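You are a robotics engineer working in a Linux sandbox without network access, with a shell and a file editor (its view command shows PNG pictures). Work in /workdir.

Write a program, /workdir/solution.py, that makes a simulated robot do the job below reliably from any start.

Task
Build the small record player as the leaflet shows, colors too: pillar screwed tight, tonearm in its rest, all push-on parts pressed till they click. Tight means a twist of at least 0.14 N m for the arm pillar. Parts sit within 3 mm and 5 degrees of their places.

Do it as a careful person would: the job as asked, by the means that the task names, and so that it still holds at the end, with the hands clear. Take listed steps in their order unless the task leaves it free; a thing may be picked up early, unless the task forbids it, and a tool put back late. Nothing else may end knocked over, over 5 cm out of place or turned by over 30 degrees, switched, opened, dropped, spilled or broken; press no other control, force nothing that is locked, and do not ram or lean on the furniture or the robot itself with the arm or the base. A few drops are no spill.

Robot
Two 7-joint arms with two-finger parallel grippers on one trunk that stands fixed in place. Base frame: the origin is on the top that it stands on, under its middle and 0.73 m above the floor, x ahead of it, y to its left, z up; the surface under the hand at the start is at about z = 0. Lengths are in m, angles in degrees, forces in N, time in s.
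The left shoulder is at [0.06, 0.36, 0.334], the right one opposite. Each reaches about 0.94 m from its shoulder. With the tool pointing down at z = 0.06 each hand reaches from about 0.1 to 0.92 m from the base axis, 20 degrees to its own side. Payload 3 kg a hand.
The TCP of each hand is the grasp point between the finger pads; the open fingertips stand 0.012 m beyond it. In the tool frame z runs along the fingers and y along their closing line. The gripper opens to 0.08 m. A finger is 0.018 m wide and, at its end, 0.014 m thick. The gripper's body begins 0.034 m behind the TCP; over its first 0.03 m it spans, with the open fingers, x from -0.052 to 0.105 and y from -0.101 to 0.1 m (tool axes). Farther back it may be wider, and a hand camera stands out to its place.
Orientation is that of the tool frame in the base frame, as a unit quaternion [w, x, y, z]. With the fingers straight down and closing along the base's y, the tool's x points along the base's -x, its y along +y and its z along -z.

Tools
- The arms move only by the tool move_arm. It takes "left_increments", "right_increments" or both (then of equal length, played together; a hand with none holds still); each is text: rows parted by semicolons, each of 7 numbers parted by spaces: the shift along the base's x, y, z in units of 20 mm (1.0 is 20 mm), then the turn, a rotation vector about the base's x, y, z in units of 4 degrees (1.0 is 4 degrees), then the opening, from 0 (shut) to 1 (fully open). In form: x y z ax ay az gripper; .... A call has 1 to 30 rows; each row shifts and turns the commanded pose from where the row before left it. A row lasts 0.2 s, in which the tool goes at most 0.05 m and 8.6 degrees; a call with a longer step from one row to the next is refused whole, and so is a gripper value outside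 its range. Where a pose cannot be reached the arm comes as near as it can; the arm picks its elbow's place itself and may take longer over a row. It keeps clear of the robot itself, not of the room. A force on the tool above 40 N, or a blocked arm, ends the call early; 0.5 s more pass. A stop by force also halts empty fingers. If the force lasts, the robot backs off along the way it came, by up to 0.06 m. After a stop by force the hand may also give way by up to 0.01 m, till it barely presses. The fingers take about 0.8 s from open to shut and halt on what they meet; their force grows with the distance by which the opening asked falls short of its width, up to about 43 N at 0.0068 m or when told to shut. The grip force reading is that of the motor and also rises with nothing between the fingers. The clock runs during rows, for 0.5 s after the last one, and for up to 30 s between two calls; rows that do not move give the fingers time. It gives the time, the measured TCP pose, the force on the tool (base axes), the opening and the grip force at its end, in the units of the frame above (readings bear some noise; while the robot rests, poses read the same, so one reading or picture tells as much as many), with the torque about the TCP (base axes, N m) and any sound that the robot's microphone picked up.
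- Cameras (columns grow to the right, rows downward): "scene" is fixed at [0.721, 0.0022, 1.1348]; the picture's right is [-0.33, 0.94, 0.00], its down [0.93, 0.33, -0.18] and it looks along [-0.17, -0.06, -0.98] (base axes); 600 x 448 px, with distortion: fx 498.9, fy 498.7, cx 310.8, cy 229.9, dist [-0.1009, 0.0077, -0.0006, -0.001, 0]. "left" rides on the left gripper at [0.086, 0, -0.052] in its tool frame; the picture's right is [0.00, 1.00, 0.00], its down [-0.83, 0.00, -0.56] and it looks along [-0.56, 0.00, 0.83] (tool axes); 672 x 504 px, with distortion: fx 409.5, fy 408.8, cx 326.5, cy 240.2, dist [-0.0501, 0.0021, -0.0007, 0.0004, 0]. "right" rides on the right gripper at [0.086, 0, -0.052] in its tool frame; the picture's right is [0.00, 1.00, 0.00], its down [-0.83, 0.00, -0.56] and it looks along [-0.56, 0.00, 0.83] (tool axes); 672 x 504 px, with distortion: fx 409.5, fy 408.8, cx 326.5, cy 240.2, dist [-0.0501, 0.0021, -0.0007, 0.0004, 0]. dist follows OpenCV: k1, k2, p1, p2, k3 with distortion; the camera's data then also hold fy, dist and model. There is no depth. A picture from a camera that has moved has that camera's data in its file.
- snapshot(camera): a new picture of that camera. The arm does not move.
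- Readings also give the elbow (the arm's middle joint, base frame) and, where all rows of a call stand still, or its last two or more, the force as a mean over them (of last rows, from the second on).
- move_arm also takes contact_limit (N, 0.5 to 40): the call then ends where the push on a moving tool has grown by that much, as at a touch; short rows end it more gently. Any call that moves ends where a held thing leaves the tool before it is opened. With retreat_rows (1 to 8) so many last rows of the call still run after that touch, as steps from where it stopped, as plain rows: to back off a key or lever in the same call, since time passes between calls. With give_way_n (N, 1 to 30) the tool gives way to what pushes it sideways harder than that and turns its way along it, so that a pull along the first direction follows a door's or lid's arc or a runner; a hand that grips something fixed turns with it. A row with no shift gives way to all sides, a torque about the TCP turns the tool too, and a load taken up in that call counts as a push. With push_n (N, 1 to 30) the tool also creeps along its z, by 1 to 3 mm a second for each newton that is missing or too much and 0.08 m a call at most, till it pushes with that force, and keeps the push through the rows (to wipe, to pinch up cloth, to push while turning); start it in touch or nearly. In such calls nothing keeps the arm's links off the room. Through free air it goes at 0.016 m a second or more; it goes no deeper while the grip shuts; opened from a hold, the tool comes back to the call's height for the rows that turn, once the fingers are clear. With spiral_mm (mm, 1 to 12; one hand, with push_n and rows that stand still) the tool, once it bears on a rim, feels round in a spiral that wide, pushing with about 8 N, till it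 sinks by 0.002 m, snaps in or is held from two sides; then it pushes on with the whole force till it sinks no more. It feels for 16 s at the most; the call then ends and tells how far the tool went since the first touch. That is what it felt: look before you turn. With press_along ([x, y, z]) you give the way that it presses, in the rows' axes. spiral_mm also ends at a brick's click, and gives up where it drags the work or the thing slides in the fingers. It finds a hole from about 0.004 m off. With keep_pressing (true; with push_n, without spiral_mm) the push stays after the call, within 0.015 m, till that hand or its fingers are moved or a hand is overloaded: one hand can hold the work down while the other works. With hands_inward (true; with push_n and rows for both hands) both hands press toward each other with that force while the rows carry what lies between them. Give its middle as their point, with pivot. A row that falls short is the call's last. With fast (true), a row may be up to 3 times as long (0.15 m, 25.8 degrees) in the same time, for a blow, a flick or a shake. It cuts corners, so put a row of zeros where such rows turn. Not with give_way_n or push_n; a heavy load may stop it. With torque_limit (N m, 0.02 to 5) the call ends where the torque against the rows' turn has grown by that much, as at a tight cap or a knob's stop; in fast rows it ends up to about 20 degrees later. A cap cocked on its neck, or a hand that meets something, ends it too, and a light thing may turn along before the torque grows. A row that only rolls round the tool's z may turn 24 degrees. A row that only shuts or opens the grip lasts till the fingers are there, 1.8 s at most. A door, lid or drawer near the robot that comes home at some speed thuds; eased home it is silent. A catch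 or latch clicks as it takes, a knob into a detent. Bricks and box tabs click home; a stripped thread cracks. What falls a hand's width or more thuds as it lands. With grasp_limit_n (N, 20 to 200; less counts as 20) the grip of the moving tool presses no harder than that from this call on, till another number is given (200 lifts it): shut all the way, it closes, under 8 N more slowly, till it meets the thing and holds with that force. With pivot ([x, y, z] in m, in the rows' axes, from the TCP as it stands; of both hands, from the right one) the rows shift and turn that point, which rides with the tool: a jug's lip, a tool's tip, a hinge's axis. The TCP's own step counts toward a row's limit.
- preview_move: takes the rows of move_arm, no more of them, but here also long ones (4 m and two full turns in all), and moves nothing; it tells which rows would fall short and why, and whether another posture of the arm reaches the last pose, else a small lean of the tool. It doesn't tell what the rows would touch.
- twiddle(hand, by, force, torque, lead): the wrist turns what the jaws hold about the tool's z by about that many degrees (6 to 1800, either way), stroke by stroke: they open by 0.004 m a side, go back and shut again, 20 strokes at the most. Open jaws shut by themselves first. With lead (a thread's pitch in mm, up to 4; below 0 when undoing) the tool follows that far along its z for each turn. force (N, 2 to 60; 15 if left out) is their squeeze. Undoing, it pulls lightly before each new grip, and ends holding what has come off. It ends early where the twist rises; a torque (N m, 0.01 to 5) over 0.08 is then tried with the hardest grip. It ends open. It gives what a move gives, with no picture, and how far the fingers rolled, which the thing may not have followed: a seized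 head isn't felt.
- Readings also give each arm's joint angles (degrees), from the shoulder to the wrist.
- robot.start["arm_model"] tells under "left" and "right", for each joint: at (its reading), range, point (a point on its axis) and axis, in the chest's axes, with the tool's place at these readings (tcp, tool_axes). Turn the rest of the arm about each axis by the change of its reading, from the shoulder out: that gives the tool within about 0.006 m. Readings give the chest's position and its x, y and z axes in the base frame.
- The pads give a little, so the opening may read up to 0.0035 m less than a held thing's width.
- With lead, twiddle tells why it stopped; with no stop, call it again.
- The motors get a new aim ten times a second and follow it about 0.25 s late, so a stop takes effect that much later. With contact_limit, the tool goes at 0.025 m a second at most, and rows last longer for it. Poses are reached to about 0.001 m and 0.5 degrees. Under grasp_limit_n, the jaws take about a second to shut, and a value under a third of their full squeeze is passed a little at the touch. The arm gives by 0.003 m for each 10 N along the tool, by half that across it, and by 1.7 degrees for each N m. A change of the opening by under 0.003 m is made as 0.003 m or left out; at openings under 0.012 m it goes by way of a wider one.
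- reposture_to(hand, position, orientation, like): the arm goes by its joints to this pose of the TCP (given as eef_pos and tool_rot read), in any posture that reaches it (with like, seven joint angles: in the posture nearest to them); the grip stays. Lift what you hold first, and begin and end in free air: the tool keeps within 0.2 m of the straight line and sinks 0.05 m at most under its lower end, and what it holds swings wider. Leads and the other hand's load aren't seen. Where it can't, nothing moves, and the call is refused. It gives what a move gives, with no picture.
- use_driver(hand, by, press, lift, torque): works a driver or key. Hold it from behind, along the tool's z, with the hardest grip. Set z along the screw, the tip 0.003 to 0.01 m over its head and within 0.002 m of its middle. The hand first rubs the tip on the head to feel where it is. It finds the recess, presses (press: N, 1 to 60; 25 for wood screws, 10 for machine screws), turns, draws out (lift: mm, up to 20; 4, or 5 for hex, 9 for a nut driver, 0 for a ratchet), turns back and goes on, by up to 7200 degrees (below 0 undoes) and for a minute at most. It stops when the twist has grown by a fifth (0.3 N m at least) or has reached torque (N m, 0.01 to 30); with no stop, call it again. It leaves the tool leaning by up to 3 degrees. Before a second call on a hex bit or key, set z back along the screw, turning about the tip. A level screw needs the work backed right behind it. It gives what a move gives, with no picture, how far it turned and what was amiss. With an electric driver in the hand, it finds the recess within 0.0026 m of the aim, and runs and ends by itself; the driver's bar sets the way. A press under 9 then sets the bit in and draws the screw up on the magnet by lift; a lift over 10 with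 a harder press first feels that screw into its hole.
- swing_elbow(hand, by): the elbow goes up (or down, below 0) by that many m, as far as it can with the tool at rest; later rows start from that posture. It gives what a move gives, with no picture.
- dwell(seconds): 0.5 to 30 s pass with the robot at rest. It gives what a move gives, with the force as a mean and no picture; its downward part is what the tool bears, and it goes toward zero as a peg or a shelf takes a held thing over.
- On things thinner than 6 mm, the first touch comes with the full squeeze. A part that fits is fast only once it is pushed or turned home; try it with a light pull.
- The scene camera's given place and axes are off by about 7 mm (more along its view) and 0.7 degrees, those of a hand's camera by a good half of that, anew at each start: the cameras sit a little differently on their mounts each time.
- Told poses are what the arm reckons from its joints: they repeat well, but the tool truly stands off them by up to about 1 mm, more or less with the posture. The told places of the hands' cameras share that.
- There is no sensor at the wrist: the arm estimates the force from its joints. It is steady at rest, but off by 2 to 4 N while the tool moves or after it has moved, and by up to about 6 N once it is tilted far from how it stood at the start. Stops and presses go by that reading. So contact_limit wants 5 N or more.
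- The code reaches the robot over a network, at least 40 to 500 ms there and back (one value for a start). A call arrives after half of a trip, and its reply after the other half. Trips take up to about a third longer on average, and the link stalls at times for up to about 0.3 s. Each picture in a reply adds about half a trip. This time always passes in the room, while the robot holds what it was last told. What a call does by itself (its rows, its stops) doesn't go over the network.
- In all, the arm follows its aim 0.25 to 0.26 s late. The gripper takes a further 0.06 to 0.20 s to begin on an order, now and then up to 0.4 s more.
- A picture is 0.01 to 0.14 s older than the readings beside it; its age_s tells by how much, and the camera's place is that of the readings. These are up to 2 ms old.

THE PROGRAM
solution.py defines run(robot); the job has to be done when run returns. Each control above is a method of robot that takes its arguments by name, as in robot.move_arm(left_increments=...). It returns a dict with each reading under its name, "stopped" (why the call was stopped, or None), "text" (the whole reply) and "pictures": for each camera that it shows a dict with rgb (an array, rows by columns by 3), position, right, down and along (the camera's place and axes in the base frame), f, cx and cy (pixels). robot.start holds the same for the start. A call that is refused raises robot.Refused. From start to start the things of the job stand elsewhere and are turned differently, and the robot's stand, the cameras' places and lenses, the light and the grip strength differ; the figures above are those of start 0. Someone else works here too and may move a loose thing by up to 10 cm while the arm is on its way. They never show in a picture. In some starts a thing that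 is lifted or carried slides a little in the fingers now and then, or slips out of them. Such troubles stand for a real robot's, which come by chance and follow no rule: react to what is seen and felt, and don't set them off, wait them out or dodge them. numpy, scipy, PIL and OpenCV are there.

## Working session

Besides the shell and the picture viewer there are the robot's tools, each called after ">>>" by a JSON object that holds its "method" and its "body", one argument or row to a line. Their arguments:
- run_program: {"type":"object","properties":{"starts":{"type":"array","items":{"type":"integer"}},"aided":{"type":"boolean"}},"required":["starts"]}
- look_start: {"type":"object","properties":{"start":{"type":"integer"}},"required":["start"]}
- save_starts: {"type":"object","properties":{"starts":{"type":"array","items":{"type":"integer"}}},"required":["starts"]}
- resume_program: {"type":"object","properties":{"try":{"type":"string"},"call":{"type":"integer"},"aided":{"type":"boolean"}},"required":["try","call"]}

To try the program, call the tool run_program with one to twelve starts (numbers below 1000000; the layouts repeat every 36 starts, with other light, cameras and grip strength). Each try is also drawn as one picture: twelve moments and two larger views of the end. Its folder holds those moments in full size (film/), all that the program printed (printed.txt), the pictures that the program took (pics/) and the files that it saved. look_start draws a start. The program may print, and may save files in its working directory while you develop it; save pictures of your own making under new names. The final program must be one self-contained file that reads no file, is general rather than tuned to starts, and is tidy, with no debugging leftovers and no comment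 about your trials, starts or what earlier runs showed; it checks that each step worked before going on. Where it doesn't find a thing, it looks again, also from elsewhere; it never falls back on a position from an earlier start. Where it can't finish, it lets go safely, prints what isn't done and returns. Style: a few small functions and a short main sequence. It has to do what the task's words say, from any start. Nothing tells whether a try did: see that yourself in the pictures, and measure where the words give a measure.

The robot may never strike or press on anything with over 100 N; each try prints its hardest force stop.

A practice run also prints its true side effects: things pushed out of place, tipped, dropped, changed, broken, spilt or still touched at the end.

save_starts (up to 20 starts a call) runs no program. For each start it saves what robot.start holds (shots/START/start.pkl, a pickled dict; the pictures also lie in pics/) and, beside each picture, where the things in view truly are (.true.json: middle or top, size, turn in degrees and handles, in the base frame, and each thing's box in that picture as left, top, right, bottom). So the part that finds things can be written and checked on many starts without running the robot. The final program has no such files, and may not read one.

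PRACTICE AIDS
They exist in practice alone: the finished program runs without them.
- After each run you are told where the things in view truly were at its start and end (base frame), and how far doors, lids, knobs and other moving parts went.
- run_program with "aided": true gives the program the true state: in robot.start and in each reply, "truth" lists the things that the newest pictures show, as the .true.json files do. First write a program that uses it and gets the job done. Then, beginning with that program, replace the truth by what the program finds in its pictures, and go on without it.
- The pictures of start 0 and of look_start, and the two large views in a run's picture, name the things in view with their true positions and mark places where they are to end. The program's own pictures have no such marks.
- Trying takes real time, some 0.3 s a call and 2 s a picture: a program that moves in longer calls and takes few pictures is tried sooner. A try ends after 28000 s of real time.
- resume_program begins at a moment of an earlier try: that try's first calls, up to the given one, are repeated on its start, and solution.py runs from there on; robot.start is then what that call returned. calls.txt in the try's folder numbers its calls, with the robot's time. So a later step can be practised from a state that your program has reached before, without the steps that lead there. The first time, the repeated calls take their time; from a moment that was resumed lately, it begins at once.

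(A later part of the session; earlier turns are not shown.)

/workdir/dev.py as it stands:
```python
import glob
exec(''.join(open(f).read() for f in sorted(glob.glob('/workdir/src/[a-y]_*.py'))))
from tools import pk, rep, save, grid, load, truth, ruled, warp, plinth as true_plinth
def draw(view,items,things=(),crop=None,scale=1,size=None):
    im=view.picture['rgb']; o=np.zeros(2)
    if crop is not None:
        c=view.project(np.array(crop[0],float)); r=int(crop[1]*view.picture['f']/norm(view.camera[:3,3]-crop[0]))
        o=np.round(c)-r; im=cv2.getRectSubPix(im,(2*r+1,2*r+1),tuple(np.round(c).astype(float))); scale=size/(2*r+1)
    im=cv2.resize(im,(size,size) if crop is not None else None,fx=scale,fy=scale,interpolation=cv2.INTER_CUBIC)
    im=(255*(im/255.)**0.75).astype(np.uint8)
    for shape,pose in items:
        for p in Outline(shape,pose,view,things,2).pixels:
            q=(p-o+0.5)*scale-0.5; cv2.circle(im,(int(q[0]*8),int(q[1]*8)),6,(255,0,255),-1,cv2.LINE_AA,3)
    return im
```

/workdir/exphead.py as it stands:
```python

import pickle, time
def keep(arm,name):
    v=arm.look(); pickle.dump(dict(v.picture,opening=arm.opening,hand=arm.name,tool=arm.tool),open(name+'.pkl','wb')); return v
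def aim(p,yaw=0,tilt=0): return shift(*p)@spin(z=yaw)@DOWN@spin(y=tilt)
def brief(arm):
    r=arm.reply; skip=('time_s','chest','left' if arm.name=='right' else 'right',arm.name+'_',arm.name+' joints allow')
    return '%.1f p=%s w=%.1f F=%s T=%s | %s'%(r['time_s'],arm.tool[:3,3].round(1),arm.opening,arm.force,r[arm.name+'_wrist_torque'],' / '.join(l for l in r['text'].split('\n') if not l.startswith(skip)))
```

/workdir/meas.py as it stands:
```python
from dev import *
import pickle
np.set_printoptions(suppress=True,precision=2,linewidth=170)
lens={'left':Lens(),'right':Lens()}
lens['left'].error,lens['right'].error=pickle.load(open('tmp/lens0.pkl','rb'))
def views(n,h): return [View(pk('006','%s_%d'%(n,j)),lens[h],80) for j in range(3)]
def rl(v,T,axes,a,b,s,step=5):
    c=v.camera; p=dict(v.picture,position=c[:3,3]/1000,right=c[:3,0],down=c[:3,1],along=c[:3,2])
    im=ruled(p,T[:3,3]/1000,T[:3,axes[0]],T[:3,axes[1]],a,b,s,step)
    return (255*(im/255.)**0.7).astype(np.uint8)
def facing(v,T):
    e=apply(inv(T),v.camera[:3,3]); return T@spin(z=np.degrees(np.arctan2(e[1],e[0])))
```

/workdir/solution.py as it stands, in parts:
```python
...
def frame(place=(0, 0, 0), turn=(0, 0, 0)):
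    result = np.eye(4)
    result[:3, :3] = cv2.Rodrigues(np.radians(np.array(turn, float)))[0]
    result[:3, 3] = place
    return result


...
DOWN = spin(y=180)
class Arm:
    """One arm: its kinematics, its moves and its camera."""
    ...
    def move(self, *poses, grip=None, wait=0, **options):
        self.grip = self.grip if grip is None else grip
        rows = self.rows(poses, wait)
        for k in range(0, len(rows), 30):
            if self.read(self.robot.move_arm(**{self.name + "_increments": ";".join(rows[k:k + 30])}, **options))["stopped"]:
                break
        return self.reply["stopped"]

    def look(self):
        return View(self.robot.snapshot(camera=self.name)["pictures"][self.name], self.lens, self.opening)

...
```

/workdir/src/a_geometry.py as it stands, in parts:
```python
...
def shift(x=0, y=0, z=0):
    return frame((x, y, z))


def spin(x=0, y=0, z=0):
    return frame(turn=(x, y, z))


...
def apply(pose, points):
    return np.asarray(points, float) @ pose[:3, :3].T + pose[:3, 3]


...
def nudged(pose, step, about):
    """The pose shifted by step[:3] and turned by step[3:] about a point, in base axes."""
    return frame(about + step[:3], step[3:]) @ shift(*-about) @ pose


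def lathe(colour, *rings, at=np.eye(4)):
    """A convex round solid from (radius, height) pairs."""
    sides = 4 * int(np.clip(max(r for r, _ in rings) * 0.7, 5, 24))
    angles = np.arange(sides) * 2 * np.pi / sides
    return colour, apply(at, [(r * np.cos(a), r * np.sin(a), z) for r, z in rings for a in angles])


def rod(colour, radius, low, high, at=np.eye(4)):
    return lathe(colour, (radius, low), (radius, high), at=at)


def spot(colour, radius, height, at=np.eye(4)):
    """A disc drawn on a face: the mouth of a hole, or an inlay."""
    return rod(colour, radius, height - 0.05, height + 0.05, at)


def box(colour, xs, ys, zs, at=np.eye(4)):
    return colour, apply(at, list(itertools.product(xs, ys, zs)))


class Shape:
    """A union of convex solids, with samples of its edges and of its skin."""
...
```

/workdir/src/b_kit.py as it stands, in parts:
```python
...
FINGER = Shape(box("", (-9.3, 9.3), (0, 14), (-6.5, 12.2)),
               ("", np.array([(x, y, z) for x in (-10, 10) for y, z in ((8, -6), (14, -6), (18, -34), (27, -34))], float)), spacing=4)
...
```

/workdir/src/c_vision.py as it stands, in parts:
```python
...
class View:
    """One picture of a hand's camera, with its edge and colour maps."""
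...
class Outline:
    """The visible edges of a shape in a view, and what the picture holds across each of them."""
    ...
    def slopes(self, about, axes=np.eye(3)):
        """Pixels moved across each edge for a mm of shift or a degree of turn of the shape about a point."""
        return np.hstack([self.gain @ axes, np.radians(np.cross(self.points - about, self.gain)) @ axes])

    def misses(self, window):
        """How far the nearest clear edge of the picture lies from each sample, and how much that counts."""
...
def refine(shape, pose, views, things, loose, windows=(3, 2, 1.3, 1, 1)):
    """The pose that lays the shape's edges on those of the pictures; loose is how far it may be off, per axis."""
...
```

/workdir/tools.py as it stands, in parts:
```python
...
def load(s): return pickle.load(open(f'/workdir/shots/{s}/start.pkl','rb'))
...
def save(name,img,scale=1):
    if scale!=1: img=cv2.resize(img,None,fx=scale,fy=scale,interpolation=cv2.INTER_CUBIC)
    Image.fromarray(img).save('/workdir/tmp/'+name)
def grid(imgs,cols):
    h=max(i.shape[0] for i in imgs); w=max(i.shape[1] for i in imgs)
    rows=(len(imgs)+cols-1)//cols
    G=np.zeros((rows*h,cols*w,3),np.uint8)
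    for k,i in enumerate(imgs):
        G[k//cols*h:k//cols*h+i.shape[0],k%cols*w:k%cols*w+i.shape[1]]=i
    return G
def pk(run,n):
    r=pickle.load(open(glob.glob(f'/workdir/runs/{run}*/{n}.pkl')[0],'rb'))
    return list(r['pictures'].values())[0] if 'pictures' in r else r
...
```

View /workdir/tmp/a.png

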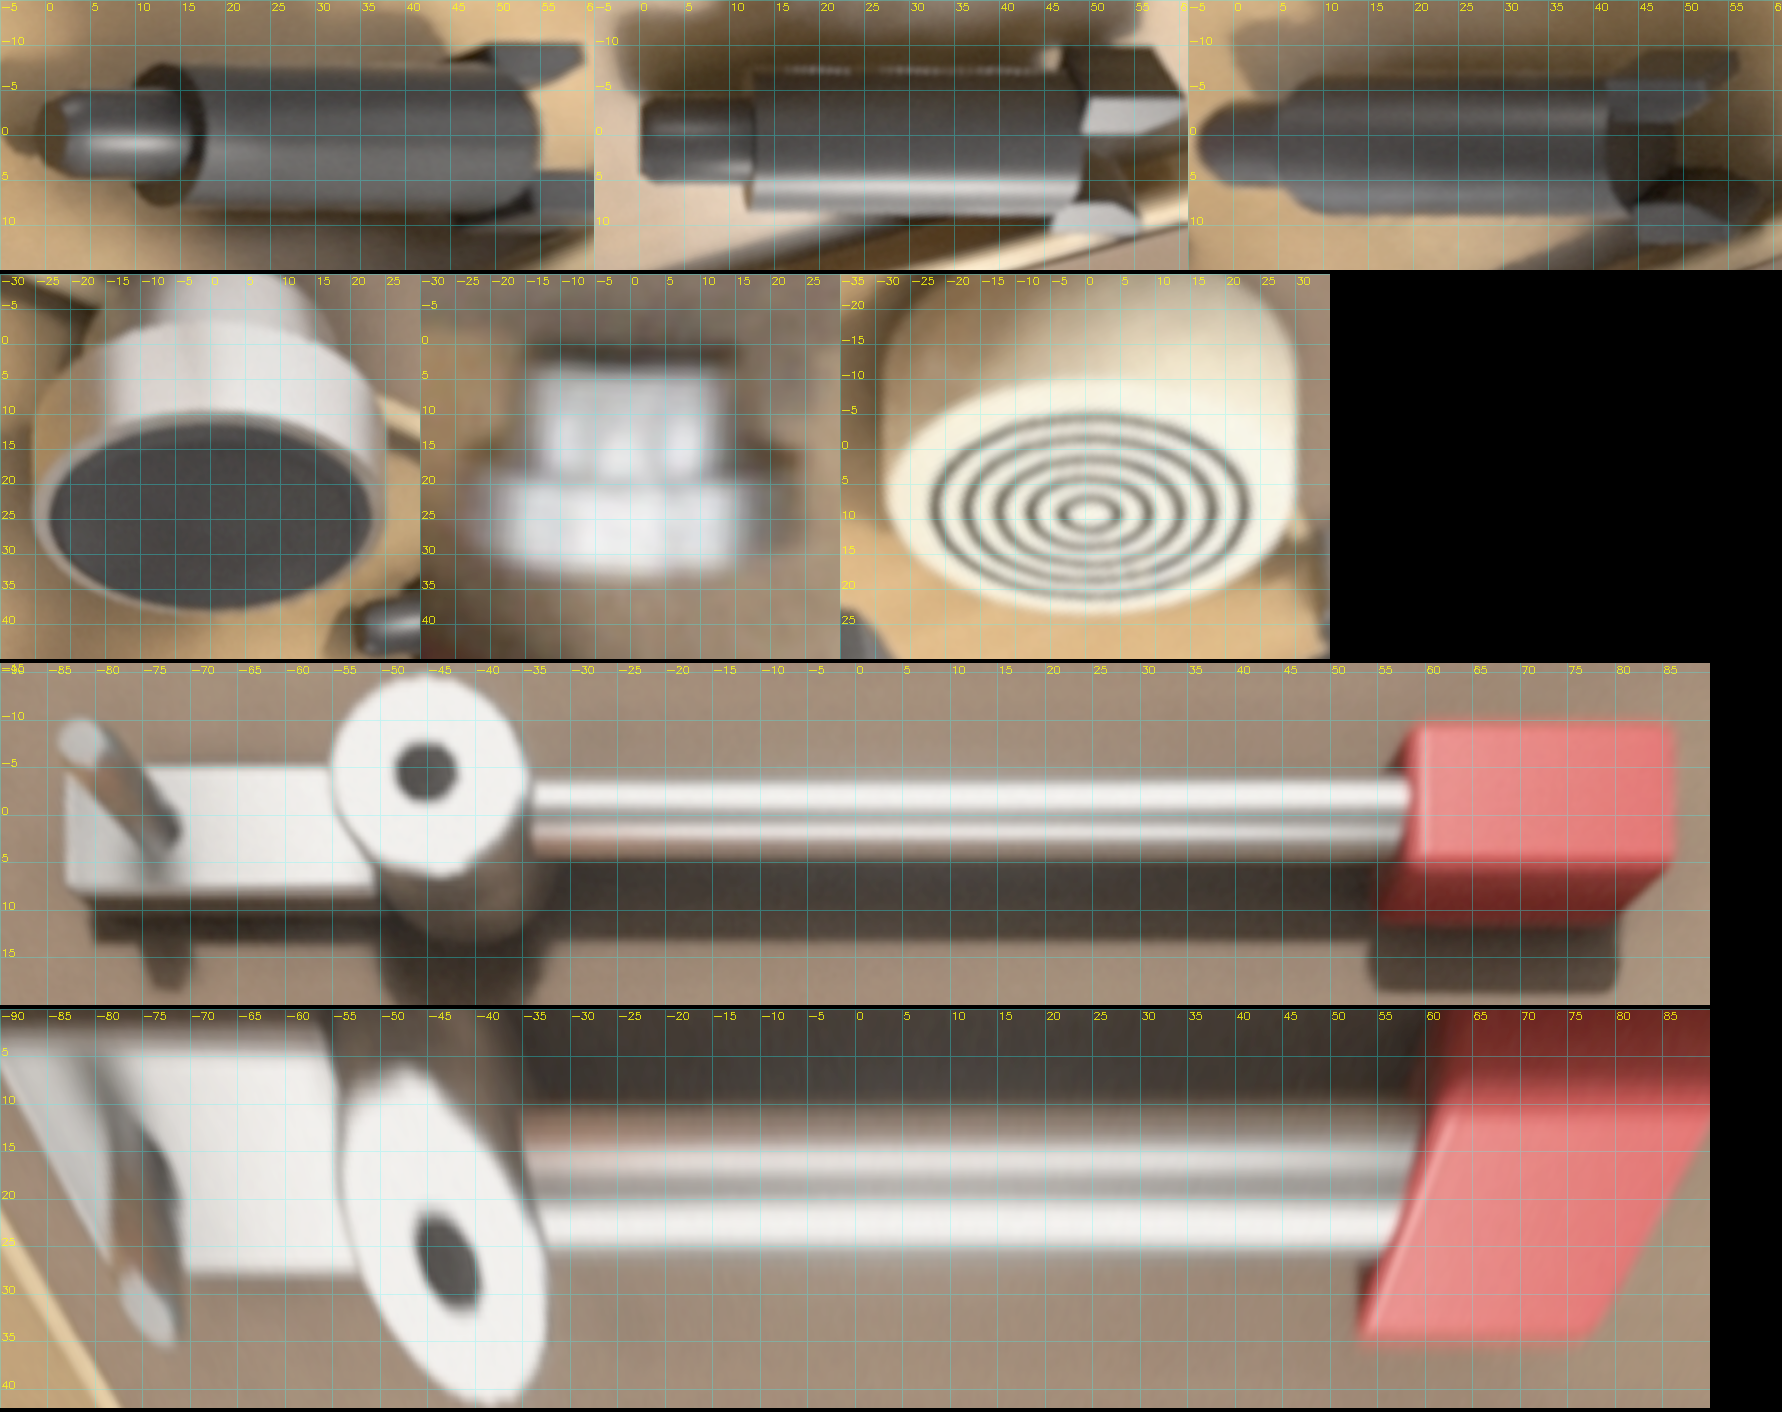

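```bash
cd /workdir; rm -f tmp/*.png; cat >> meas.py <<'E'
from scipy.spatial import cKDTree
def dimfit(build,par,cases,wins=(6,4,3,2,1.5,1,1),sig=1.5):
    """cases: [pose, views, things, loose]"""
    keys=list(par); p0=np.array([par[k] for k in keys],float); p=p0.copy(); n=len(keys)
    for win in wins:
        sh=build(**dict(zip(keys,p))); E=sh.edges[:,0]; tree=cKDTree(E); D=[]
        for k in range(n):
            q=p.copy(); q[k]+=0.01; E2=build(**dict(zip(keys,q))).edges[:,0]
            d=(E2[cKDTree(E2).query(E)[1]]-E)/0.01; d[norm(d,axis=1)>2]=0; D.append(d)
        D=np.array(D); N=n+6*len(cases); H=np.zeros((N,N)); g=np.zeros(N)
        for c,(T,V,things,loose) in enumerate(cases):
            for v in V:
                o=Outline(sh,T,v,things,int(2.5*win)+1)
                if not len(o.points): continue
                m,w=o.misses(win); idx=tree.query(apply(inv(T),o.points))[1]
                J=np.zeros((len(m),N)); J[:,:n]=((D[:,idx]@T[:3,:3].T)*o.gain).sum(2).T; J[:,n+6*c:n+6*c+6]=o.slopes(apply(T,sh.middle))
                H+=4*J.T@(J*w[:,None]); g+=4*J.T@(w*m)
        s=np.r_[[sig]*n,np.concatenate([c[3] for c in cases])]; g[:n]-=(p-p0)/sig**2
        d=np.linalg.solve(H+np.diag(1/s**2),g); p+=d[:n]
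        for c,case in enumerate(cases): case[0]=nudged(case[0],d[n+6*c:n+6*c+6],apply(case[0],sh.middle))
    print({k:round(float(v),2) for k,v in zip(keys,p)})
    return build(**dict(zip(keys,p)))
E
cat > m1.py <<'E'
from meas import *
I=[]; FLAT=[2,2,.001,.001,.001,2]; FREE=[2,2,2,5,5,5]
def show(sh,cases,k=3,r=None,c=None):
    for T,V,th,_ in cases:
        print('   ',apply(T,sh.middle),T[:3,2],T[:3,0])
        I.extend(draw(v,[(sh,T)],crop=(apply(T,sh.middle if c is None else c),r or sh.reach*1.05),size=300) for v in V[:k])
C=[[shift(397-43,172,9),views('kit_tonearm_4','left')+[View(pk('005',n),lens['left'],80) for n in('v02','v08','v10')],[],FLAT]]
sh=dimfit(lambda hr,hh,tr,tz,x0,x1,hw,h0,h1,t0,tw,th,px,pr,ph,b:Shape(rod('',hr,0,hh),spot('',b,hh),rod('',tr,9,x0,shift(z=tz)@spin(y=90)),box('',(x0,x1),(-hw,hw),(h0,h1)),box('',(t0,-7),(-tw,tw),(0,th)),rod('',pr,th,ph,shift(px)),spacing=1.5),
  dict(hr=10,hh=16,tr=4,tz=8,x0=102,x1=128,hw=7,h0=0,h1=13,t0=-42,tw=7,th=5,px=-33,pr=3,ph=21,b=3.3),C,(10,8,6,4,3,2,1.5,1,1),2.5); show(sh,C,3,36,(-16,0,8)); show(sh,C,3,25,(112,0,8))
C=[[shift(489,370,7.8)@spin(z=-22)@spin(y=90)@shift(z=-28)@spin(z=0),views('arm_rest_9','left')+[View(pk('005','v10'),lens['left'],80)],[],[2,2,2,15,5,5]]]
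sh=dimfit(lambda pr,pl,r,h,w,a,b,c,m,z0:Shape(rod('',pr,0,pl),rod('',r,pl,h),*[('',np.array([(x,s*y,z) for x in(-w,w) for y,z in((a,z0),(b,z0),(b,56),(c,56),(a,m))])) for s in(1,-1)],spacing=1.5),
  dict(pr=5,pl=12,r=7.8,h=47,w=5,a=4.5,b=9.5,c=8,m=52,z0=46),C); show(sh,C)
C=[[shift(416.17,355.27,19.95)@spin(z=89)@spin(y=36)@shift(z=-13),views('speaker_unit_6','left')+[View(pk('005','v10'),lens['left'],80)],[],FREE]]
sh=dimfit(lambda r,h,R,c,t:Shape(rod('',r,0,h),rod('',R,h,t),spot('',c,t),spacing=1.5),dict(r=18,h=14,R=25,c=23,t=26),C); show(sh,C)
C=[[shift(613.27,10.59,22.5)@spin(z=-32)@spin(y=90)@shift(z=-27.5),views('arm_pillar_8','left'),[],FREE]]
sh=dimfit(lambda r,h,p,b,t:Shape(rod('',r,0,h),lathe('',(p,h),(p,t-1),(p-1,t)),spot('',b,0),spacing=1.5),dict(r=13.2,h=30.5,p=3,b=4.3,t=55),C); show(sh,C)
for n,h,T,b,par in [('idler_wheel_0','right',shift(608.3,-339.2,9),lambda R,z0,z1,r,b:Shape(rod('',R,z0,z1),rod('',r,0,9),spot('',b,9)),dict(R=21,z0=1,z1=8,r=15.5,b=3.3)),
  ('player_platter_2','right',shift(389.2,-346.5,9),lambda R,h,m,r,b,t:Shape(rod('',R,0,h),spot('',m,h),rod('',r,h,t),spot('',b,t)),dict(R=88.5,h=22,m=85,r=17,b=4.3,t=44)),
  ('bearing_bush_1','right',shift(609.4,-424,9),lambda R,h,b:Shape(rod('',R,0,h),spot('',b,h)),dict(R=11,h=22,b=4.3)),
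  ('record_weight_3','right',shift(652.2,-254.2,9),lambda R,h,b:Shape(rod('',R,0,h),spot('',b,h)),dict(R=23,h=18,b=4.3)),
  ('counterweight_5','left',shift(634.9,339,9),lambda R,h,b:Shape(rod('',R,0,h),spot('',b,h)),dict(R=9.3,h=13,b=3.3)),
  ('ribbed_knob_12','left',shift(591,176.4,9),lambda R,h:Shape(rod('',R,0,h)),dict(R=11.7,h=20))]:
    print(n); dimfit(b,par,[[T,views(n,h),[],FLAT]])
# fingers
FINGER0=FINGER
import dev; dev.fingers=lambda t,o:[]
for h,rng in (('left',range(0,15,2)),('right',range(15,30,2))):
    V=[View(pk('007','c%02d'%i),lens[h],80) for i in rng]
    C=[[v.tool,[v],[],[1e-3]*6] for v in V]
    def fb(x,y0,y1,y2,z0,z1,dy):
        return Shape(*[box('',(-x,x),(dy+s*(40+a),dy+s*(40+b)),(z0,z1)) for s in(1,-1) for a,b in((y0,y1),(y1,y2))],spacing=1.5)
    sh=dimfit(fb,dict(x=9,y0=0,y1=8.4,y2=14,z0=-5.5,z1=12,dy=0),C)
    I+=[draw(V[k],[(sh,V[k].tool)],crop=(apply(V[k].tool,(0,s*47,3)),20),size=300) for k,s in((0,1),(0,-1),(3,1))]
save('a.png',grid(I,6))
E
python3 m1.py
```

```text
{'hr': 9.95, 'hh': 15.9, 'tr': 2.99, 'tz': 10.34, 'x0': 100.66, 'x1': 126.55, 'hw': 7.61, 'h0': 1.81, 'h1': 13.91, 't0': -41.71, 'tw': 6.86, 'th': 6.64, 'px': -31.64, 'pr': 2.52, 'ph': 21.91, 'b': 2.66}
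    [396.08 171.89  19.96] [ 0. -0.  1.] [ 1.  0. -0.]
    [396.08 171.89  19.96] [ 0. -0.  1.] [ 1.  0. -0.]
{'pr': 4.67, 'pl': 11.91, 'r': 7.81, 'h': 45.83, 'w': 4.71, 'a': 4.7, 'b': 9.53, 'c': 7.58, 'm': 52.23, 'z0': 45.84}
    [488.9  369.38   8.58] [ 0.92 -0.38 -0.  ] [-0.01 -0.01 -1.  ]
{'r': 17.65, 'h': 12.83, 'R': 25.04, 'c': 22.88, 't': 24.01}
    [416.16 355.86  20.78] [0.02 0.59 0.81] [-0.03  0.81 -0.59]
{'r': 12.74, 'h': 30.1, 'p': 2.32, 'b': 4.85, 't': 55.5}
    [613.28  10.28  23.3 ] [ 0.85 -0.53 -0.  ] [ 0.05  0.09 -0.99]
idler_wheel_0
{'R': 21.16, 'z0': 1.24, 'z1': 8.54, 'r': 15.84, 'b': 3.08}
player_platter_2
{'R': 87.42, 'h': 22.55, 'm': 84.96, 'r': 17.32, 'b': 4.0, 't': 44.46}
bearing_bush_1
{'R': 11.02, 'h': 21.83, 'b': 4.05}
record_weight_3
{'R': 22.93, 'h': 17.92, 'b': 3.96}
counterweight_5
{'R': 9.21, 'h': 13.23, 'b': 2.96}
ribbed_knob_12
{'R': 11.73, 'h': 19.99}
{'x': 9.46, 'y0': 0.52, 'y1': 8.99, 'y2': 14.01, 'z0': -5.64, 'z1': 10.54, 'dy': 0.07}
{'x': 9.38, 'y0': 0.47, 'y1': 9.04, 'y2': 14.11, 'z0': -5.84, 'z1': 11.37, 'dy': -0.04}
```

View /workdir/tmp/a.png

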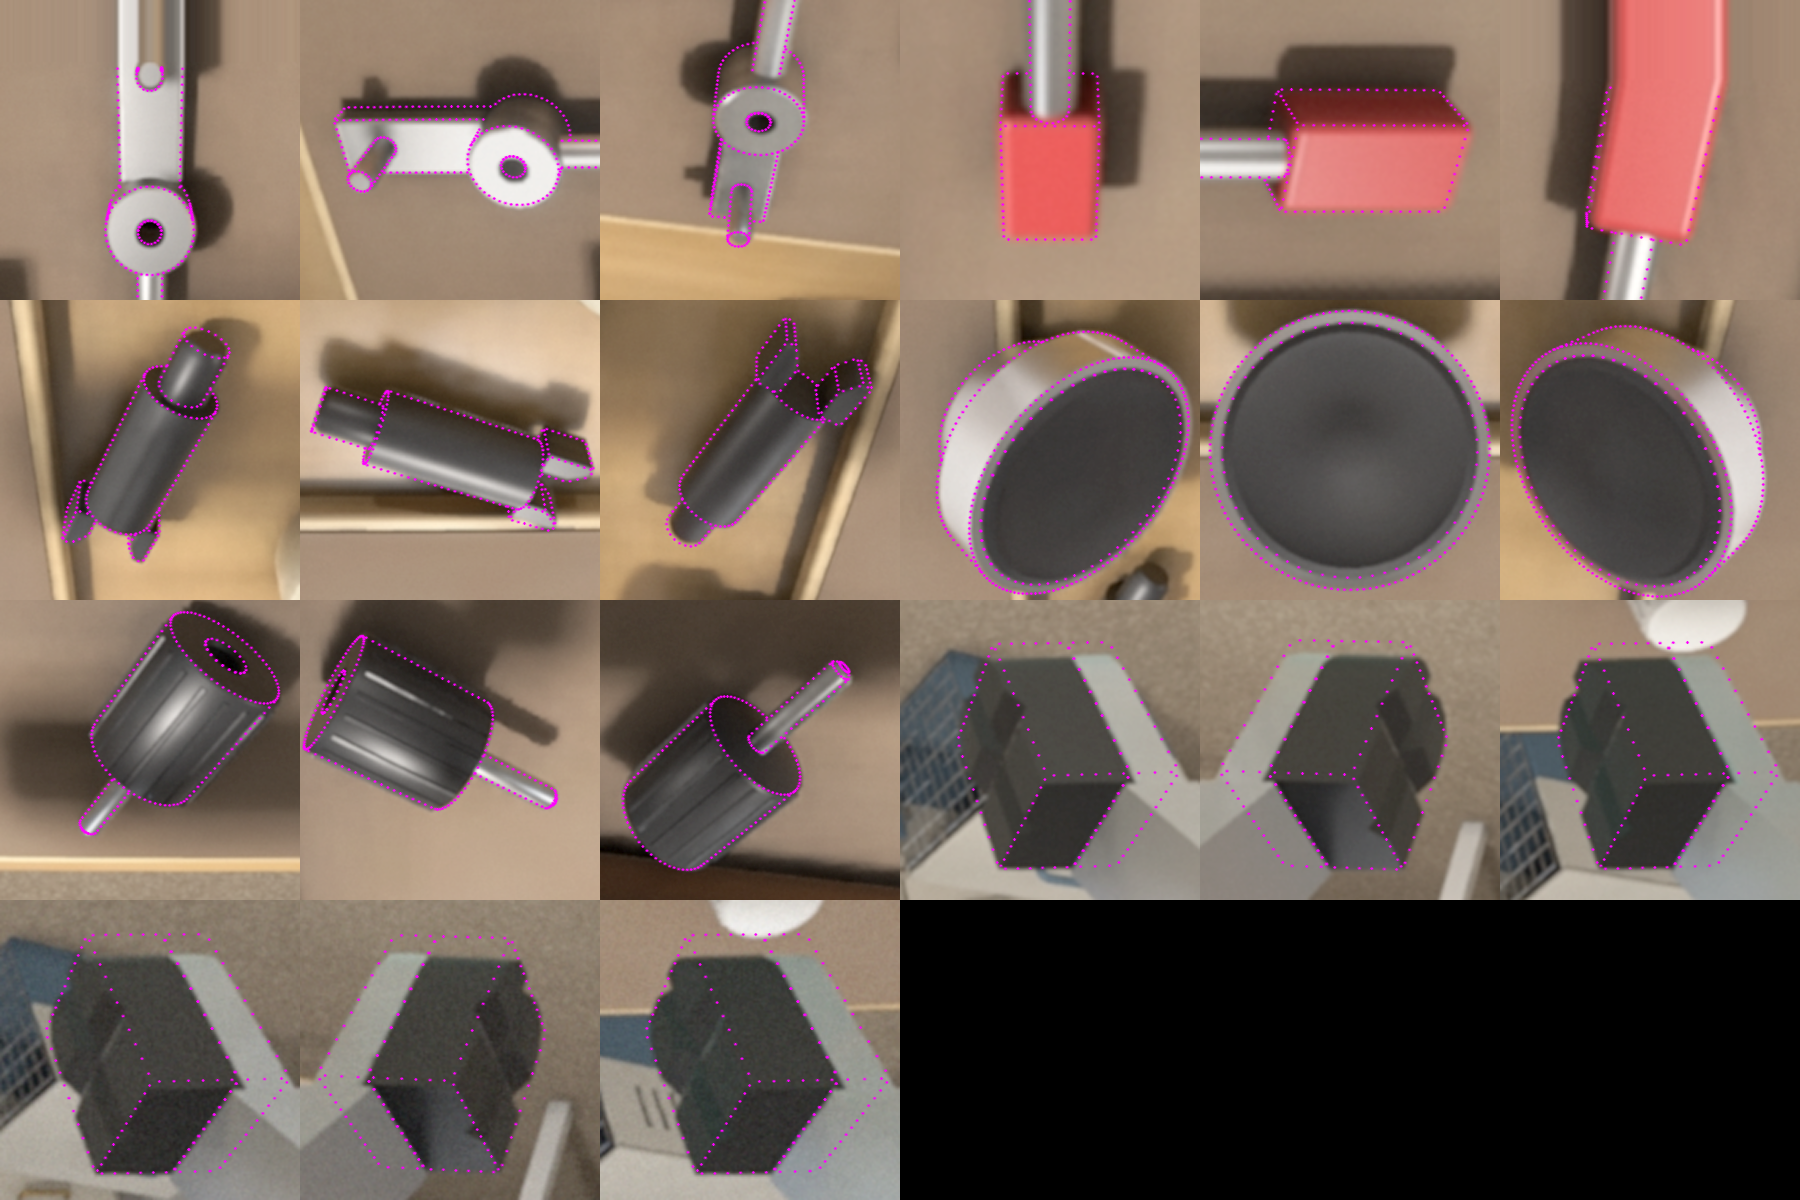

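```bash
cd /workdir; cat > src/b_kit.py <<'E'


# ---------------------------------------------------------------- the kit and the gripper

def pin(radius, low, high, x=0, y=0):
    return lathe("steel", (radius, low), (radius, high - 1), (radius - 0.8, high), at=shift(x, y))


def tine(side):
    return "black", np.array([(x, side * y, z) for x in (-4.8, 4.8) for y, z in ((4.6, 46), (9.5, 46), (9.5, 56), (7.6, 56), (4.6, 52))])


class Part:
    """A part of the kit.  Its frame has z along its axis, up when built in, and its origin at its foot."""

    def __init__(self, name, seat, waist, *solids, pressed=False):
        self.name, self.seat, self.pressed = name, seat, pressed
        self.width, self.low, self.high = waist
        self.shape = Shape(*solids, spacing=np.clip(max(np.ptp(c, axis=0).max() for _, c in solids) / 16, 1.5, 4))
        self.pose, self.built = None, False


SPINDLE, MOTOR, IDLER, STUD = shift(0, -72), shift(-54, -100.6), shift(-61.55, -72.1), shift(-55, 56)
SOCKET, WELL, SPEED, VOLUME = shift(20, 56), shift(-40, 125), shift(55, 97), shift(55, 143)
PLINTH = Shape(box("teal", (-100, 100), (-170, 170), (-12, 0)), box("", (-99, 99), (-169, 169), (-36, -12)),
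               spot("dark", 5.25, 0, SOCKET), spot("", 18.5, 0, WELL), spacing=4)
PINS = Shape(*[pin(radius, 0, height, *place[:2, 3]) for place, radius, height in (
    (SPINDLE, 3.9, 62), (MOTOR, 2.45, 14), (IDLER, 2.95, 16), (STUD, 3.95, 12), (SPEED, 2.95, 13), (VOLUME, 2.95, 13))], spacing=2)

KIT = [
    Part("bearing bush", SPINDLE, (22, 0, 22), rod("white", 11, 0, 22), spot("dark", 4.1, 22), spot("dark", 4.1, 0), pressed=True),
    Part("motor pulley", MOTOR, (14, 0, 18), rod("brass", 7, 0, 18), spot("dark", 3, 0), pressed=True),
    Part("idler wheel", IDLER, (42, 1, 8.5), rod("red", 21.1, 1, 8.3), rod("steel", 15.8, 0, 9), spot("dark", 3.1, 9), spot("dark", 3.1, 0)),
    Part("idler cap", IDLER @ shift(z=9), (16, 0, 10), rod("yellow", 8, 0, 10), spot("dark", 3.3, 0), pressed=True),
    Part("player platter", SPINDLE @ shift(z=4), (34.5, 23, 44), rod("steel", 87.6, 0, 22), spot("black", 85, 22.3),
         rod("steel", 17.2, 22, 44.2), spot("dark", 4.1, 44.2)),
    Part("record weight", SPINDLE @ shift(z=48), (46, 0, 18), rod("brass", 23, 0, 18), spot("dark", 4.1, 18), spot("dark", 4.1, 0)),
    Part("arm rest", SOCKET @ shift(z=-12), (16, 14, 56), lathe("black", (4, 0), (4.9, 1), (4.9, 12)), rod("black", 7.9, 12, 46),
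         tine(1), tine(-1), pressed=True),
    Part("arm pillar", STUD, (26, 0, 30), rod("black", 12.9, 0, 30), pin(2.45, 30, 55.3), spot("dark", 4.6, 0)),
    Part("kit tonearm", STUD @ shift(z=30), (20, 0, 16), rod("steel", 10, 0, 16), spot("dark", 2.7, 16),
         rod("steel", 3.9, 9, 102, shift(z=8) @ spin(y=90)), box("red", (102, 128), (-7.5, 7.5), (0, 13)),
         box("steel", (-42, -7), (-7, 7), (0, 5)), pin(2.9, 5, 21, -32)),
    Part("counterweight", STUD @ shift(-32, 0, 35), (18.5, 0, 13), rod("steel", 9.2, 0, 13), spot("dark", 3, 13), spot("dark", 3, 0), pressed=True),
    Part("pivot cap", STUD @ shift(z=46), (16, 0, 13), rod("blue", 7.9, 0, 13), spot("dark", 3, 0), pressed=True),
    Part("speaker unit", WELL @ shift(z=-14), (50, 14, 26), rod("steel", 17.8, 0, 14), rod("steel", 25, 14, 25.5), spot("black", 22.9, 25.5)),
    Part("orange knob", VOLUME, (24, 0, 20), rod("orange", 11.7, 0, 20), spot("dark", 3.3, 0), pressed=True),
    Part("white knob", SPEED, (24, 0, 20), rod("white", 11.7, 0, 20), spot("dark", 3.3, 0), pressed=True),
    Part("speaker grille", WELL, (58, 0, 18), rod("cream", 29, 0, 18), pressed=True),
]

MOUNT = frame((86.4, 0, -52)) @ spin(y=-34.2) @ spin(z=90)
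FINGER = Shape(box("", (-9.4, 9.4), (0, 14), (-6, 9.5)), box("", (-7, 7), (0, 14), (9.5, 12)),
               ("", np.array([(x, y, z) for x in (-10, 10) for y, z in ((8, -6), (14, -6), (18, -34), (27, -34))], float)), spacing=3)


def fingers(tool, opening):
    return [(FINGER, tool @ spin(z=side) @ shift(y=opening / 2)) for side in (0, 180)]
E
python3 - <<'E'
import pickle
l,r=pickle.load(open('/workdir/tmp/lens0.pkl','rb'))
open('/workdir/exphead.py','a').write('''
def start0(robot):
    L,R=Arm(robot,'left'),Arm(robot,'right')
    L.lens.error=np.array(%s); R.lens.error=np.array(%s)
    return L,R,shift(466,-50,45.6),{p.name:p for p in KIT}
np.set_printoptions(suppress=True,precision=2,linewidth=170)
'''%(l.round(5).tolist(),r.round(5).tolist()))
E
cat > exp1.py <<'E'
def run(robot):
    L,R,B,K=start0(robot)
    L.move(aim((450,420,280)))
    R.move(aim((446,5,125),0),wait=2)
    def where(arm):
        v=arm.look(); T=refine(PLINTH,B,[v],[],[2,2,2,.01,.01,.01]); return (v.tool[:3,3]-(T-B)[:3,3]),v.tool[:3,3]
    a0,c0=where(R); r0=R.tool[:3,3].copy(); tot=0
    for d in (0.2,0.2,0.2,0.2,0.2,-0.2,-0.2,-0.2,-0.5,0.5,1,-1):
        R.move(shift(d,d,0)@R.tool,wait=1); a,c=where(R); tot+=d; print('cmd %.1f'%tot,'seen',a-a0,'cam',c-c0,'read',R.tool[:3,3]-r0)
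    def trial(arm,name,p,off,yaw,zs):
        part=K[name]; T=shift(*p)
        arm.move(aim((p[0],p[1],150),yaw),grip=min(80,part.width+16))
        arm.move(aim((p[0],p[1],p[2]+60),yaw),wait=1); v=keep(arm,name+'_pre')
        T=refine(part.shape,T,[v],[],[2,2,.05,.01,.01,.01]); p=T[:3,3]
        arm.move(aim(p+(0,0,zs+8),yaw)); arm.move(aim(p+(0,0,zs),yaw),wait=1); arm.move(grip=0,wait=4); print(name,'grip',brief(arm),arm.reply[arm.name+'_finger_force'])
        arm.move(aim((p[0],p[1],150),yaw)); seat=(B@part.seat)[:3,3]
        top={'bearing bush':62,'idler wheel':16,'white knob':13,'orange knob':13,'record weight':14}[name]
        arm.move(aim((seat[0],seat[1],150),yaw)); arm.move(aim(seat+(0,0,zs+top+12),yaw),wait=2); v=keep(arm,name+'_held')
        H=refine(part.shape,v.tool@DOWN@shift(z=-zs),[v],[],[1,1,.3,.5,2,.01]); G=inv(v.tool)@H; print('  in hand',G[:3,3],G[:3,2])
        P=refine(PLINTH,B,[v],[(part.shape,H)],[1,1,.2,.01,.01,.01]); err=(P@part.seat-H)[:3,3]; err[2]=0; print('  err',err)
        arm.move(shift(*(err+(off,0,-9)))@arm.tool,wait=2); print('  above',brief(arm))
        arm.move(shift(z=-3-top)@arm.tool,contact_limit=8); print('  down %.1f'%(arm.tool[2,3]-seat[2]-zs),brief(arm))
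        arm.move(wait=10,push_n=28,spiral_mm=3); print('  spiral %.1f'%(arm.tool[2,3]-seat[2]-zs),brief(arm))
        arm.move(wait=5,push_n=28); print('  push %.1f'%(arm.tool[2,3]-seat[2]-zs),brief(arm))
        arm.move(grip=part.width+10,wait=3); print('  open',brief(arm))
        arm.move(aim((seat[0],seat[1],max(125,seat[2]+70)),yaw),wait=1); v=keep(arm,name+'_done')
        H=refine(part.shape,B@part.seat,[v],[],[.1,.1,5,.01,.01,.01],(10,6,3,2,1)); print('  seen z',H[2,3]-seat[2])
        arm.move(aim((seat[0],seat[1],160),yaw))
    trial(R,'bearing bush',(609,-424,9),0,90,18)
    trial(R,'idler wheel',(608,-339,9),1,90,13.2)
    R.move(aim((450,-450,280)))
    trial(L,'white knob',(591,176.5,9),2,0,16)
    trial(L,'orange knob',(356,231,9),0.7,-90,16)
E
cat src/[a-y]_*.py exphead.py exp1.py > solution.py
```

```text
(no output)
```

>>> {"method": "run_program", "body": {
  "starts": [0]
}}

```text
start 0: the program ran to its end; ended at 137 s after 100 calls; force stops 3, the hardest at 71 N; side effects: none; picture: runs/008_start0/film.png
truly, at the start (base frame, m): idler wheel middle [0.608, -0.34, 0.014], turned 90.0 degrees; bearing bush middle [0.609, -0.425, 0.02], turned 50.0 degrees; player platter middle [0.389, -0.347, 0.031], turned 90.0 degrees; record weight middle [0.652, -0.255, 0.018], turned -91.0 degrees; kit tonearm middle [0.397, 0.172, 0.02], turned 90.0 degrees; counterweight middle [0.635, 0.34, 0.016], turned -65.0 degrees; speaker unit middle [0.416, 0.357, 0.02], turned -27.0 degrees; motor pulley middle [0.646, -0.398, 0.016], turned -144.0 degrees; arm pillar middle [0.613, 0.011, 0.023], turned 57.0 degrees; arm rest middle [0.489, 0.37, 0.008], turned 68.0 degrees; pivot cap middle [0.547, 0.237, 0.016], turned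 -33.0 degrees; speaker grille middle [0.576, 0.366, 0.015], turned -99.0 degrees; ribbed knob middle [0.591, 0.177, 0.019], turned 77.0 degrees; ribbed knob middle [0.356, 0.231, 0.019], turned 133.0 degrees; player plinth middle [0.466, -0.05, 0.058], turned 90.0 degrees; brown project board middle [0.481, -0.05, 0.012], turned 90.0 degrees
truly, at the end (base frame, m): idler wheel middle [0.403, -0.123, 0.05], turned 88.0 degrees; bearing bush middle [0.464, -0.123, 0.056], turned 51.0 degrees; player platter middle [0.389, -0.347, 0.031], turned 90.0 degrees; record weight middle [0.652, -0.255, 0.018], turned -91.0 degrees; kit tonearm middle [0.397, 0.172, 0.02], turned 90.0 degrees; counterweight middle [0.635, 0.34, 0.016], turned -65.0 degrees; speaker unit middle [0.416, 0.357, 0.02], turned -28.0 degrees; motor pulley middle [0.646, -0.398, 0.016], turned -144.0 degrees; idler cap middle [0.402, -0.461, 0.006], turned 35.0 degrees; arm pillar middle [0.613, 0.011, 0.023], turned 57.0 degrees; arm rest middle [0.489, 0.37, 0.008], turned 68.0 degrees; pivot cap middle [0.547, 0.237, 0.016], turned -33.0 degrees; speaker grille middle [0.576, 0.366, 0.015], turned -99.0 degrees; ribbed knob middle [0.518, 0.047, 0.055], turned 76.0 degrees; ribbed knob middle [0.518, 0.093, 0.055], turned 134.0 degrees; player plinth middle [0.464, -0.051, 0.058], turned 90.0 degrees
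is now the measured one
  open 75.3 p=[ 401.9 -121.7   64. ] w=51.9 F=[ 1.7 -0.1  0.8] T=[0.06, 0.11, -0.21] | stops so far: 3, the hardest at 71 N
  seen z -1.1021223458073237
white knob grip 89.5 p=[590.6 176.7  24.4] w=22.7 F=[-0.5 -0.6  2.6] T=[-0.02, 0.01, -0.03] | stops so far: 3, the hardest at 71 N 43.5
  in hand [-1.16  0.11 16.01] [-0.01 -0.   -1.  ]
  err [-2.28 -1.1   0.  ]
  above 95.3 p=[520.8  45.7  78. ] w=22.7 F=[0.2 0.5 1.8] T=[0.0, 0.02, 0.15] | stops so far: 3, the hardest at 71 N
  down 0.7 96.5 p=[520.3  45.8  62.3] w=22.7 F=[-1.7  0.   0.4] T=[-0.05, -0.19, 0.04] | stops so far: 3, the hardest at 71 N
  spiral -1.2 103.3 p=[518.5  46.1  60.4] w=22.7 F=[-1.2 -0.9  0.7] T=[0.06, -0.22, -0.09] | the left tool went since the first touch: [-0.0018, 0.0003, -0.0011] / heard: snap / stops so far: 3, the hardest at 71 N / stopped in row 10 (left hand): it sank and bears again, or is held from two sides; the commanded pose is now the measured one
  push -1.4 104.9 p=[518.7  46.1  60.2] w=22.7 F=[-11.7   6.5  28.2] T=[0.11, -0.13, -0.07] | stops so far: 3, the hardest at 71 N
  open 106.7 p=[518.2  46.4  60.2] w=33.7 F=[-0.7 -1.2  0.2] T=[0.05, -0.21, -0.06] | stops so far: 3, the hardest at 71 N
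  seen z -3.704607893568756
orange knob grip 117.2 p=[356.1 230.8  24.4] w=22.7 F=[-0.1 -1.   1.4] T=[0.16, -0.08, -0.02] | stops so far: 3, the hardest at 71 N 42.8
  in hand [-2.45 -0.01 17.02] [-0.  0. -1.]
  err [-1.4   2.46  0.  ]
  above 123.3 p=[519.7  96.4  78. ] w=22.7 F=[ 0.5 -2.2  1. ] T=[0.15, -0.04, 0.0] | stops so far: 3, the hardest at 71 N
  down 11.6 124.5 p=[520.4  96.4  73.2] w=22.7 F=[-0.5 -0.8  2.4] T=[-0.03, -0.05, 0.07] | stops so far: 3, the hardest at 71 N / stopped in row 1 (left hand): the force on the tool changed by as much as was asked; the commanded pose now lies on the row's line, as far along as the tool got
  spiral -1.7 131.0 p=[517.8  91.9  59.9] w=22.7 F=[-2.5  0.5  1.9] T=[0.09, -0.11, 0.19] | the left tool went since the first touch: [-0.0024, -0.0043, -0.0132] / heard: snap / stops so far: 3, the hardest at 71 N / stopped in row 10 (left hand): it sank and bears again, or is held from two sides; the commanded pose is now the measured one
  push -1.7 132.6 p=[517.9  91.9  59.9] w=22.7 F=[-12.    5.9  27.7] T=[0.17, 0.03, 0.17] | stops so far: 3, the hardest at 71 N
  open 134.8 p=[517.5  92.   59.9] w=33.7 F=[-1.5 -0.4  0. ] T=[0.07, -0.15, 0.16] | stops so far: 3, the hardest at 71 N
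  seen z 1.3180787046808504
```

```bash
cd /workdir; head -32 runs/008_start0/printed.txt | sed 's/stops so far[^/]*//; s/the commanded pose.*//' | cut -c1-330
```

```text
cmd 0.2 seen [ 0.03 -0.16  0.07] cam [-0.   -0.2   0.09] read [ 0.  -0.2  0. ]
cmd 0.4 seen [ 0.97  0.22 -0.1 ] cam [1.01 0.13 0.11] read [ 0.7 -0.1 -0.1]
cmd 0.6 seen [ 1.    0.22 -0.06] cam [1.01 0.13 0.22] read [ 0.8 -0.1  0. ]
cmd 0.8 seen [ 0.98  0.23 -0.05] cam [1.01 0.13 0.22] read [ 0.8 -0.1  0. ]
cmd 1.0 seen [ 1.48  1.01 -0.1 ] cam [1.51 0.78 0.22] read [ 1.3  0.9 -0.1]
cmd 0.8 seen [ 1.48  1.04 -0.05] cam [1.52 0.78 0.23] read [ 1.3  0.9 -0.1]
cmd 0.6 seen [ 0.92  0.68 -0.2 ] cam [1.02 0.5  0.04] read [ 0.8  0.5 -0.2]
cmd 0.4 seen [ 0.92  0.61 -0.19] cam [ 0.8   0.63 -0.2 ] read [ 0.8  0.5 -0.3]
cmd -0.1 seen [-0.01  0.3  -0.21] cam [-0.07  0.01 -0.16] read [ 0.   0.4 -0.1]
cmd 0.4 seen [ 0.91  0.52 -0.38] cam [0.6  0.64 0.1 ] read [ 0.9  0.6 -0.3]
cmd 1.4 seen [ 1.88  0.84 -0.39] cam [ 1.7   0.73 -0.4 ] read [ 1.8  0.8 -0.4]
cmd 0.4 seen [ 0.91  0.51 -0.34] cam [ 0.82  0.44 -0.07] read [ 0.9  0.5 -0.4]
bearing bush grip 27.2 p=[ 609.4 -425.1   26.5] w=20.5 F=[0.2 0.5 1.6] T=[-0.14, 0.09, -0.11] |  42.5
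  in hand [-0.9   0.08 17.81] [ 0.01 -0.01 -1.  ]
  err [-0.89 -1.    0.  ]
  above 33.7 p=[ 465.7 -123.4  128.6] w=20.5 F=[-0.9  0.4  3. ] T=[-0.04, -0.16, 0.01] | 
  down 8.9 37.0 p=[ 466.1 -122.8   72.5] w=20.5 F=[-2.  -1.2  2.1] T=[0.16, -0.17, -0.06] | stopped in row 2 (right hand): the force on the tool changed by as much as was asked; 
  spiral 9.0 43.2 p=[ 465.2 -123.    72.6] w=20.5 F=[ 1.5 -0.7 -1.3] T=[0.13, 0.07, -0.1] | the right tool went since the first touch: [-0.0007, -0.0004, 0.0002] / stopped in row 10 (right hand): it sank and bears again, or is held from two sides; 
  push 8.9 43.8 p=[ 465.3 -123.    72.5] w=20.5 F=[-2.6 -2.5  4.7] T=[0.25, -0.09, -0.09] | / stopped in row 1 (right hand): the force on the tool passed its limit at 40 N (the readings are from after the stop); 
  open 45.4 p=[ 465.3 -123.    72.4] w=32.6 F=[-1.5 -1.9  1.2] T=[0.23, -0.1, -0.07] | 
  seen z -0.5909078640149303
idler wheel grip 56.3 p=[ 608.1 -338.3   22.6] w=40.9 F=[ 0.  -1.5  2.1] T=[0.2, -0.07, -0.22] | 
  in hand [ 1.29  0.02 12.94] [ 0.01 -0.   -1.  ]
  err [-0.8   1.33  0.  ]
  above 62.9 p=[ 404.6 -121.3   77.6] w=40.9 F=[0.7 1.8 0.1] T=[-0.12, 0.08, 0.04] | 
  down 13.9 64.1 p=[ 404.9 -121.    72.7] w=40.9 F=[-0.4  1.5  1. ] T=[-0.08, 0.2, -0.04] | / stopped in row 1 (right hand): the force on the tool changed by as much as was asked; 
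  spiral 6.0 71.8 p=[ 402.5 -121.5   64.8] w=40.9 F=[ 1.3 -0.4  6.6] T=[0.17, 0.56, -0.07] | the right tool went since the first touch: [-0.0024, -0.0006, -0.0079] / / stopped in row 10 (right hand): the force on the tool passed its limit at 71 N (the readings are from after the stop); 
  push 5.3 73.9 p=[ 401.9 -121.7   64.1] w=40.9 F=[0.6 0.1 2.4] T=[0.05, 0.16, -0.21] | / stopped in row 5 (right hand): the force on the tool passed its limit at 50 N (the readings are from after the stop); 
  open 75.3 p=[ 401.9 -121.7   64. ] w=51.9 F=[ 1.7 -0.1  0.8] T=[0.06, 0.11, -0.21] | 
  seen z -1.1021223458073237
white knob grip 89.5 p=[590.6 176.7  24.4] w=22.7 F=[-0.5 -0.6  2.6] T=[-0.02, 0.01, -0.03] | 
  in hand [-1.16  0.11 16.01] [-0.01 -0.   -1.  ]
```

```bash
cd /workdir; rm -f tmp/*.png
cat > m1.py <<'E'
from meas import *
K={p.name:p for p in KIT}; I=[]
for n,zs in (('bearing bush',18),('idler wheel',13.2),('white knob',16),('orange knob',16)):
    p=pk('008',n+'_held'); v=View(p,lens[p['hand']],p['opening']); sh=K[n].shape
    H=refine(sh,v.tool@DOWN@shift(z=-zs),[v],[],[1,1,.3,.5,2,.01])
    I.append(draw(v,[(sh,H)],crop=(apply(v.tool,(0,0,15)),36),size=440))
for n,zs in (('bearing bush',18),('idler wheel',13.2),('white knob',16),('orange knob',16)):
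    p=pk('008',n+'_done'); v=View(p,lens[p['hand']],p['opening']); sh=K[n].shape; H=shift(464.5,-50.5,45.3)@K[n].seat
    I.append(draw(v,[],crop=(apply(H,(0,0,10)),36),size=440))
save('a.png',grid(I,4))
E
python3 m1.py
```

```text
(no output)
```

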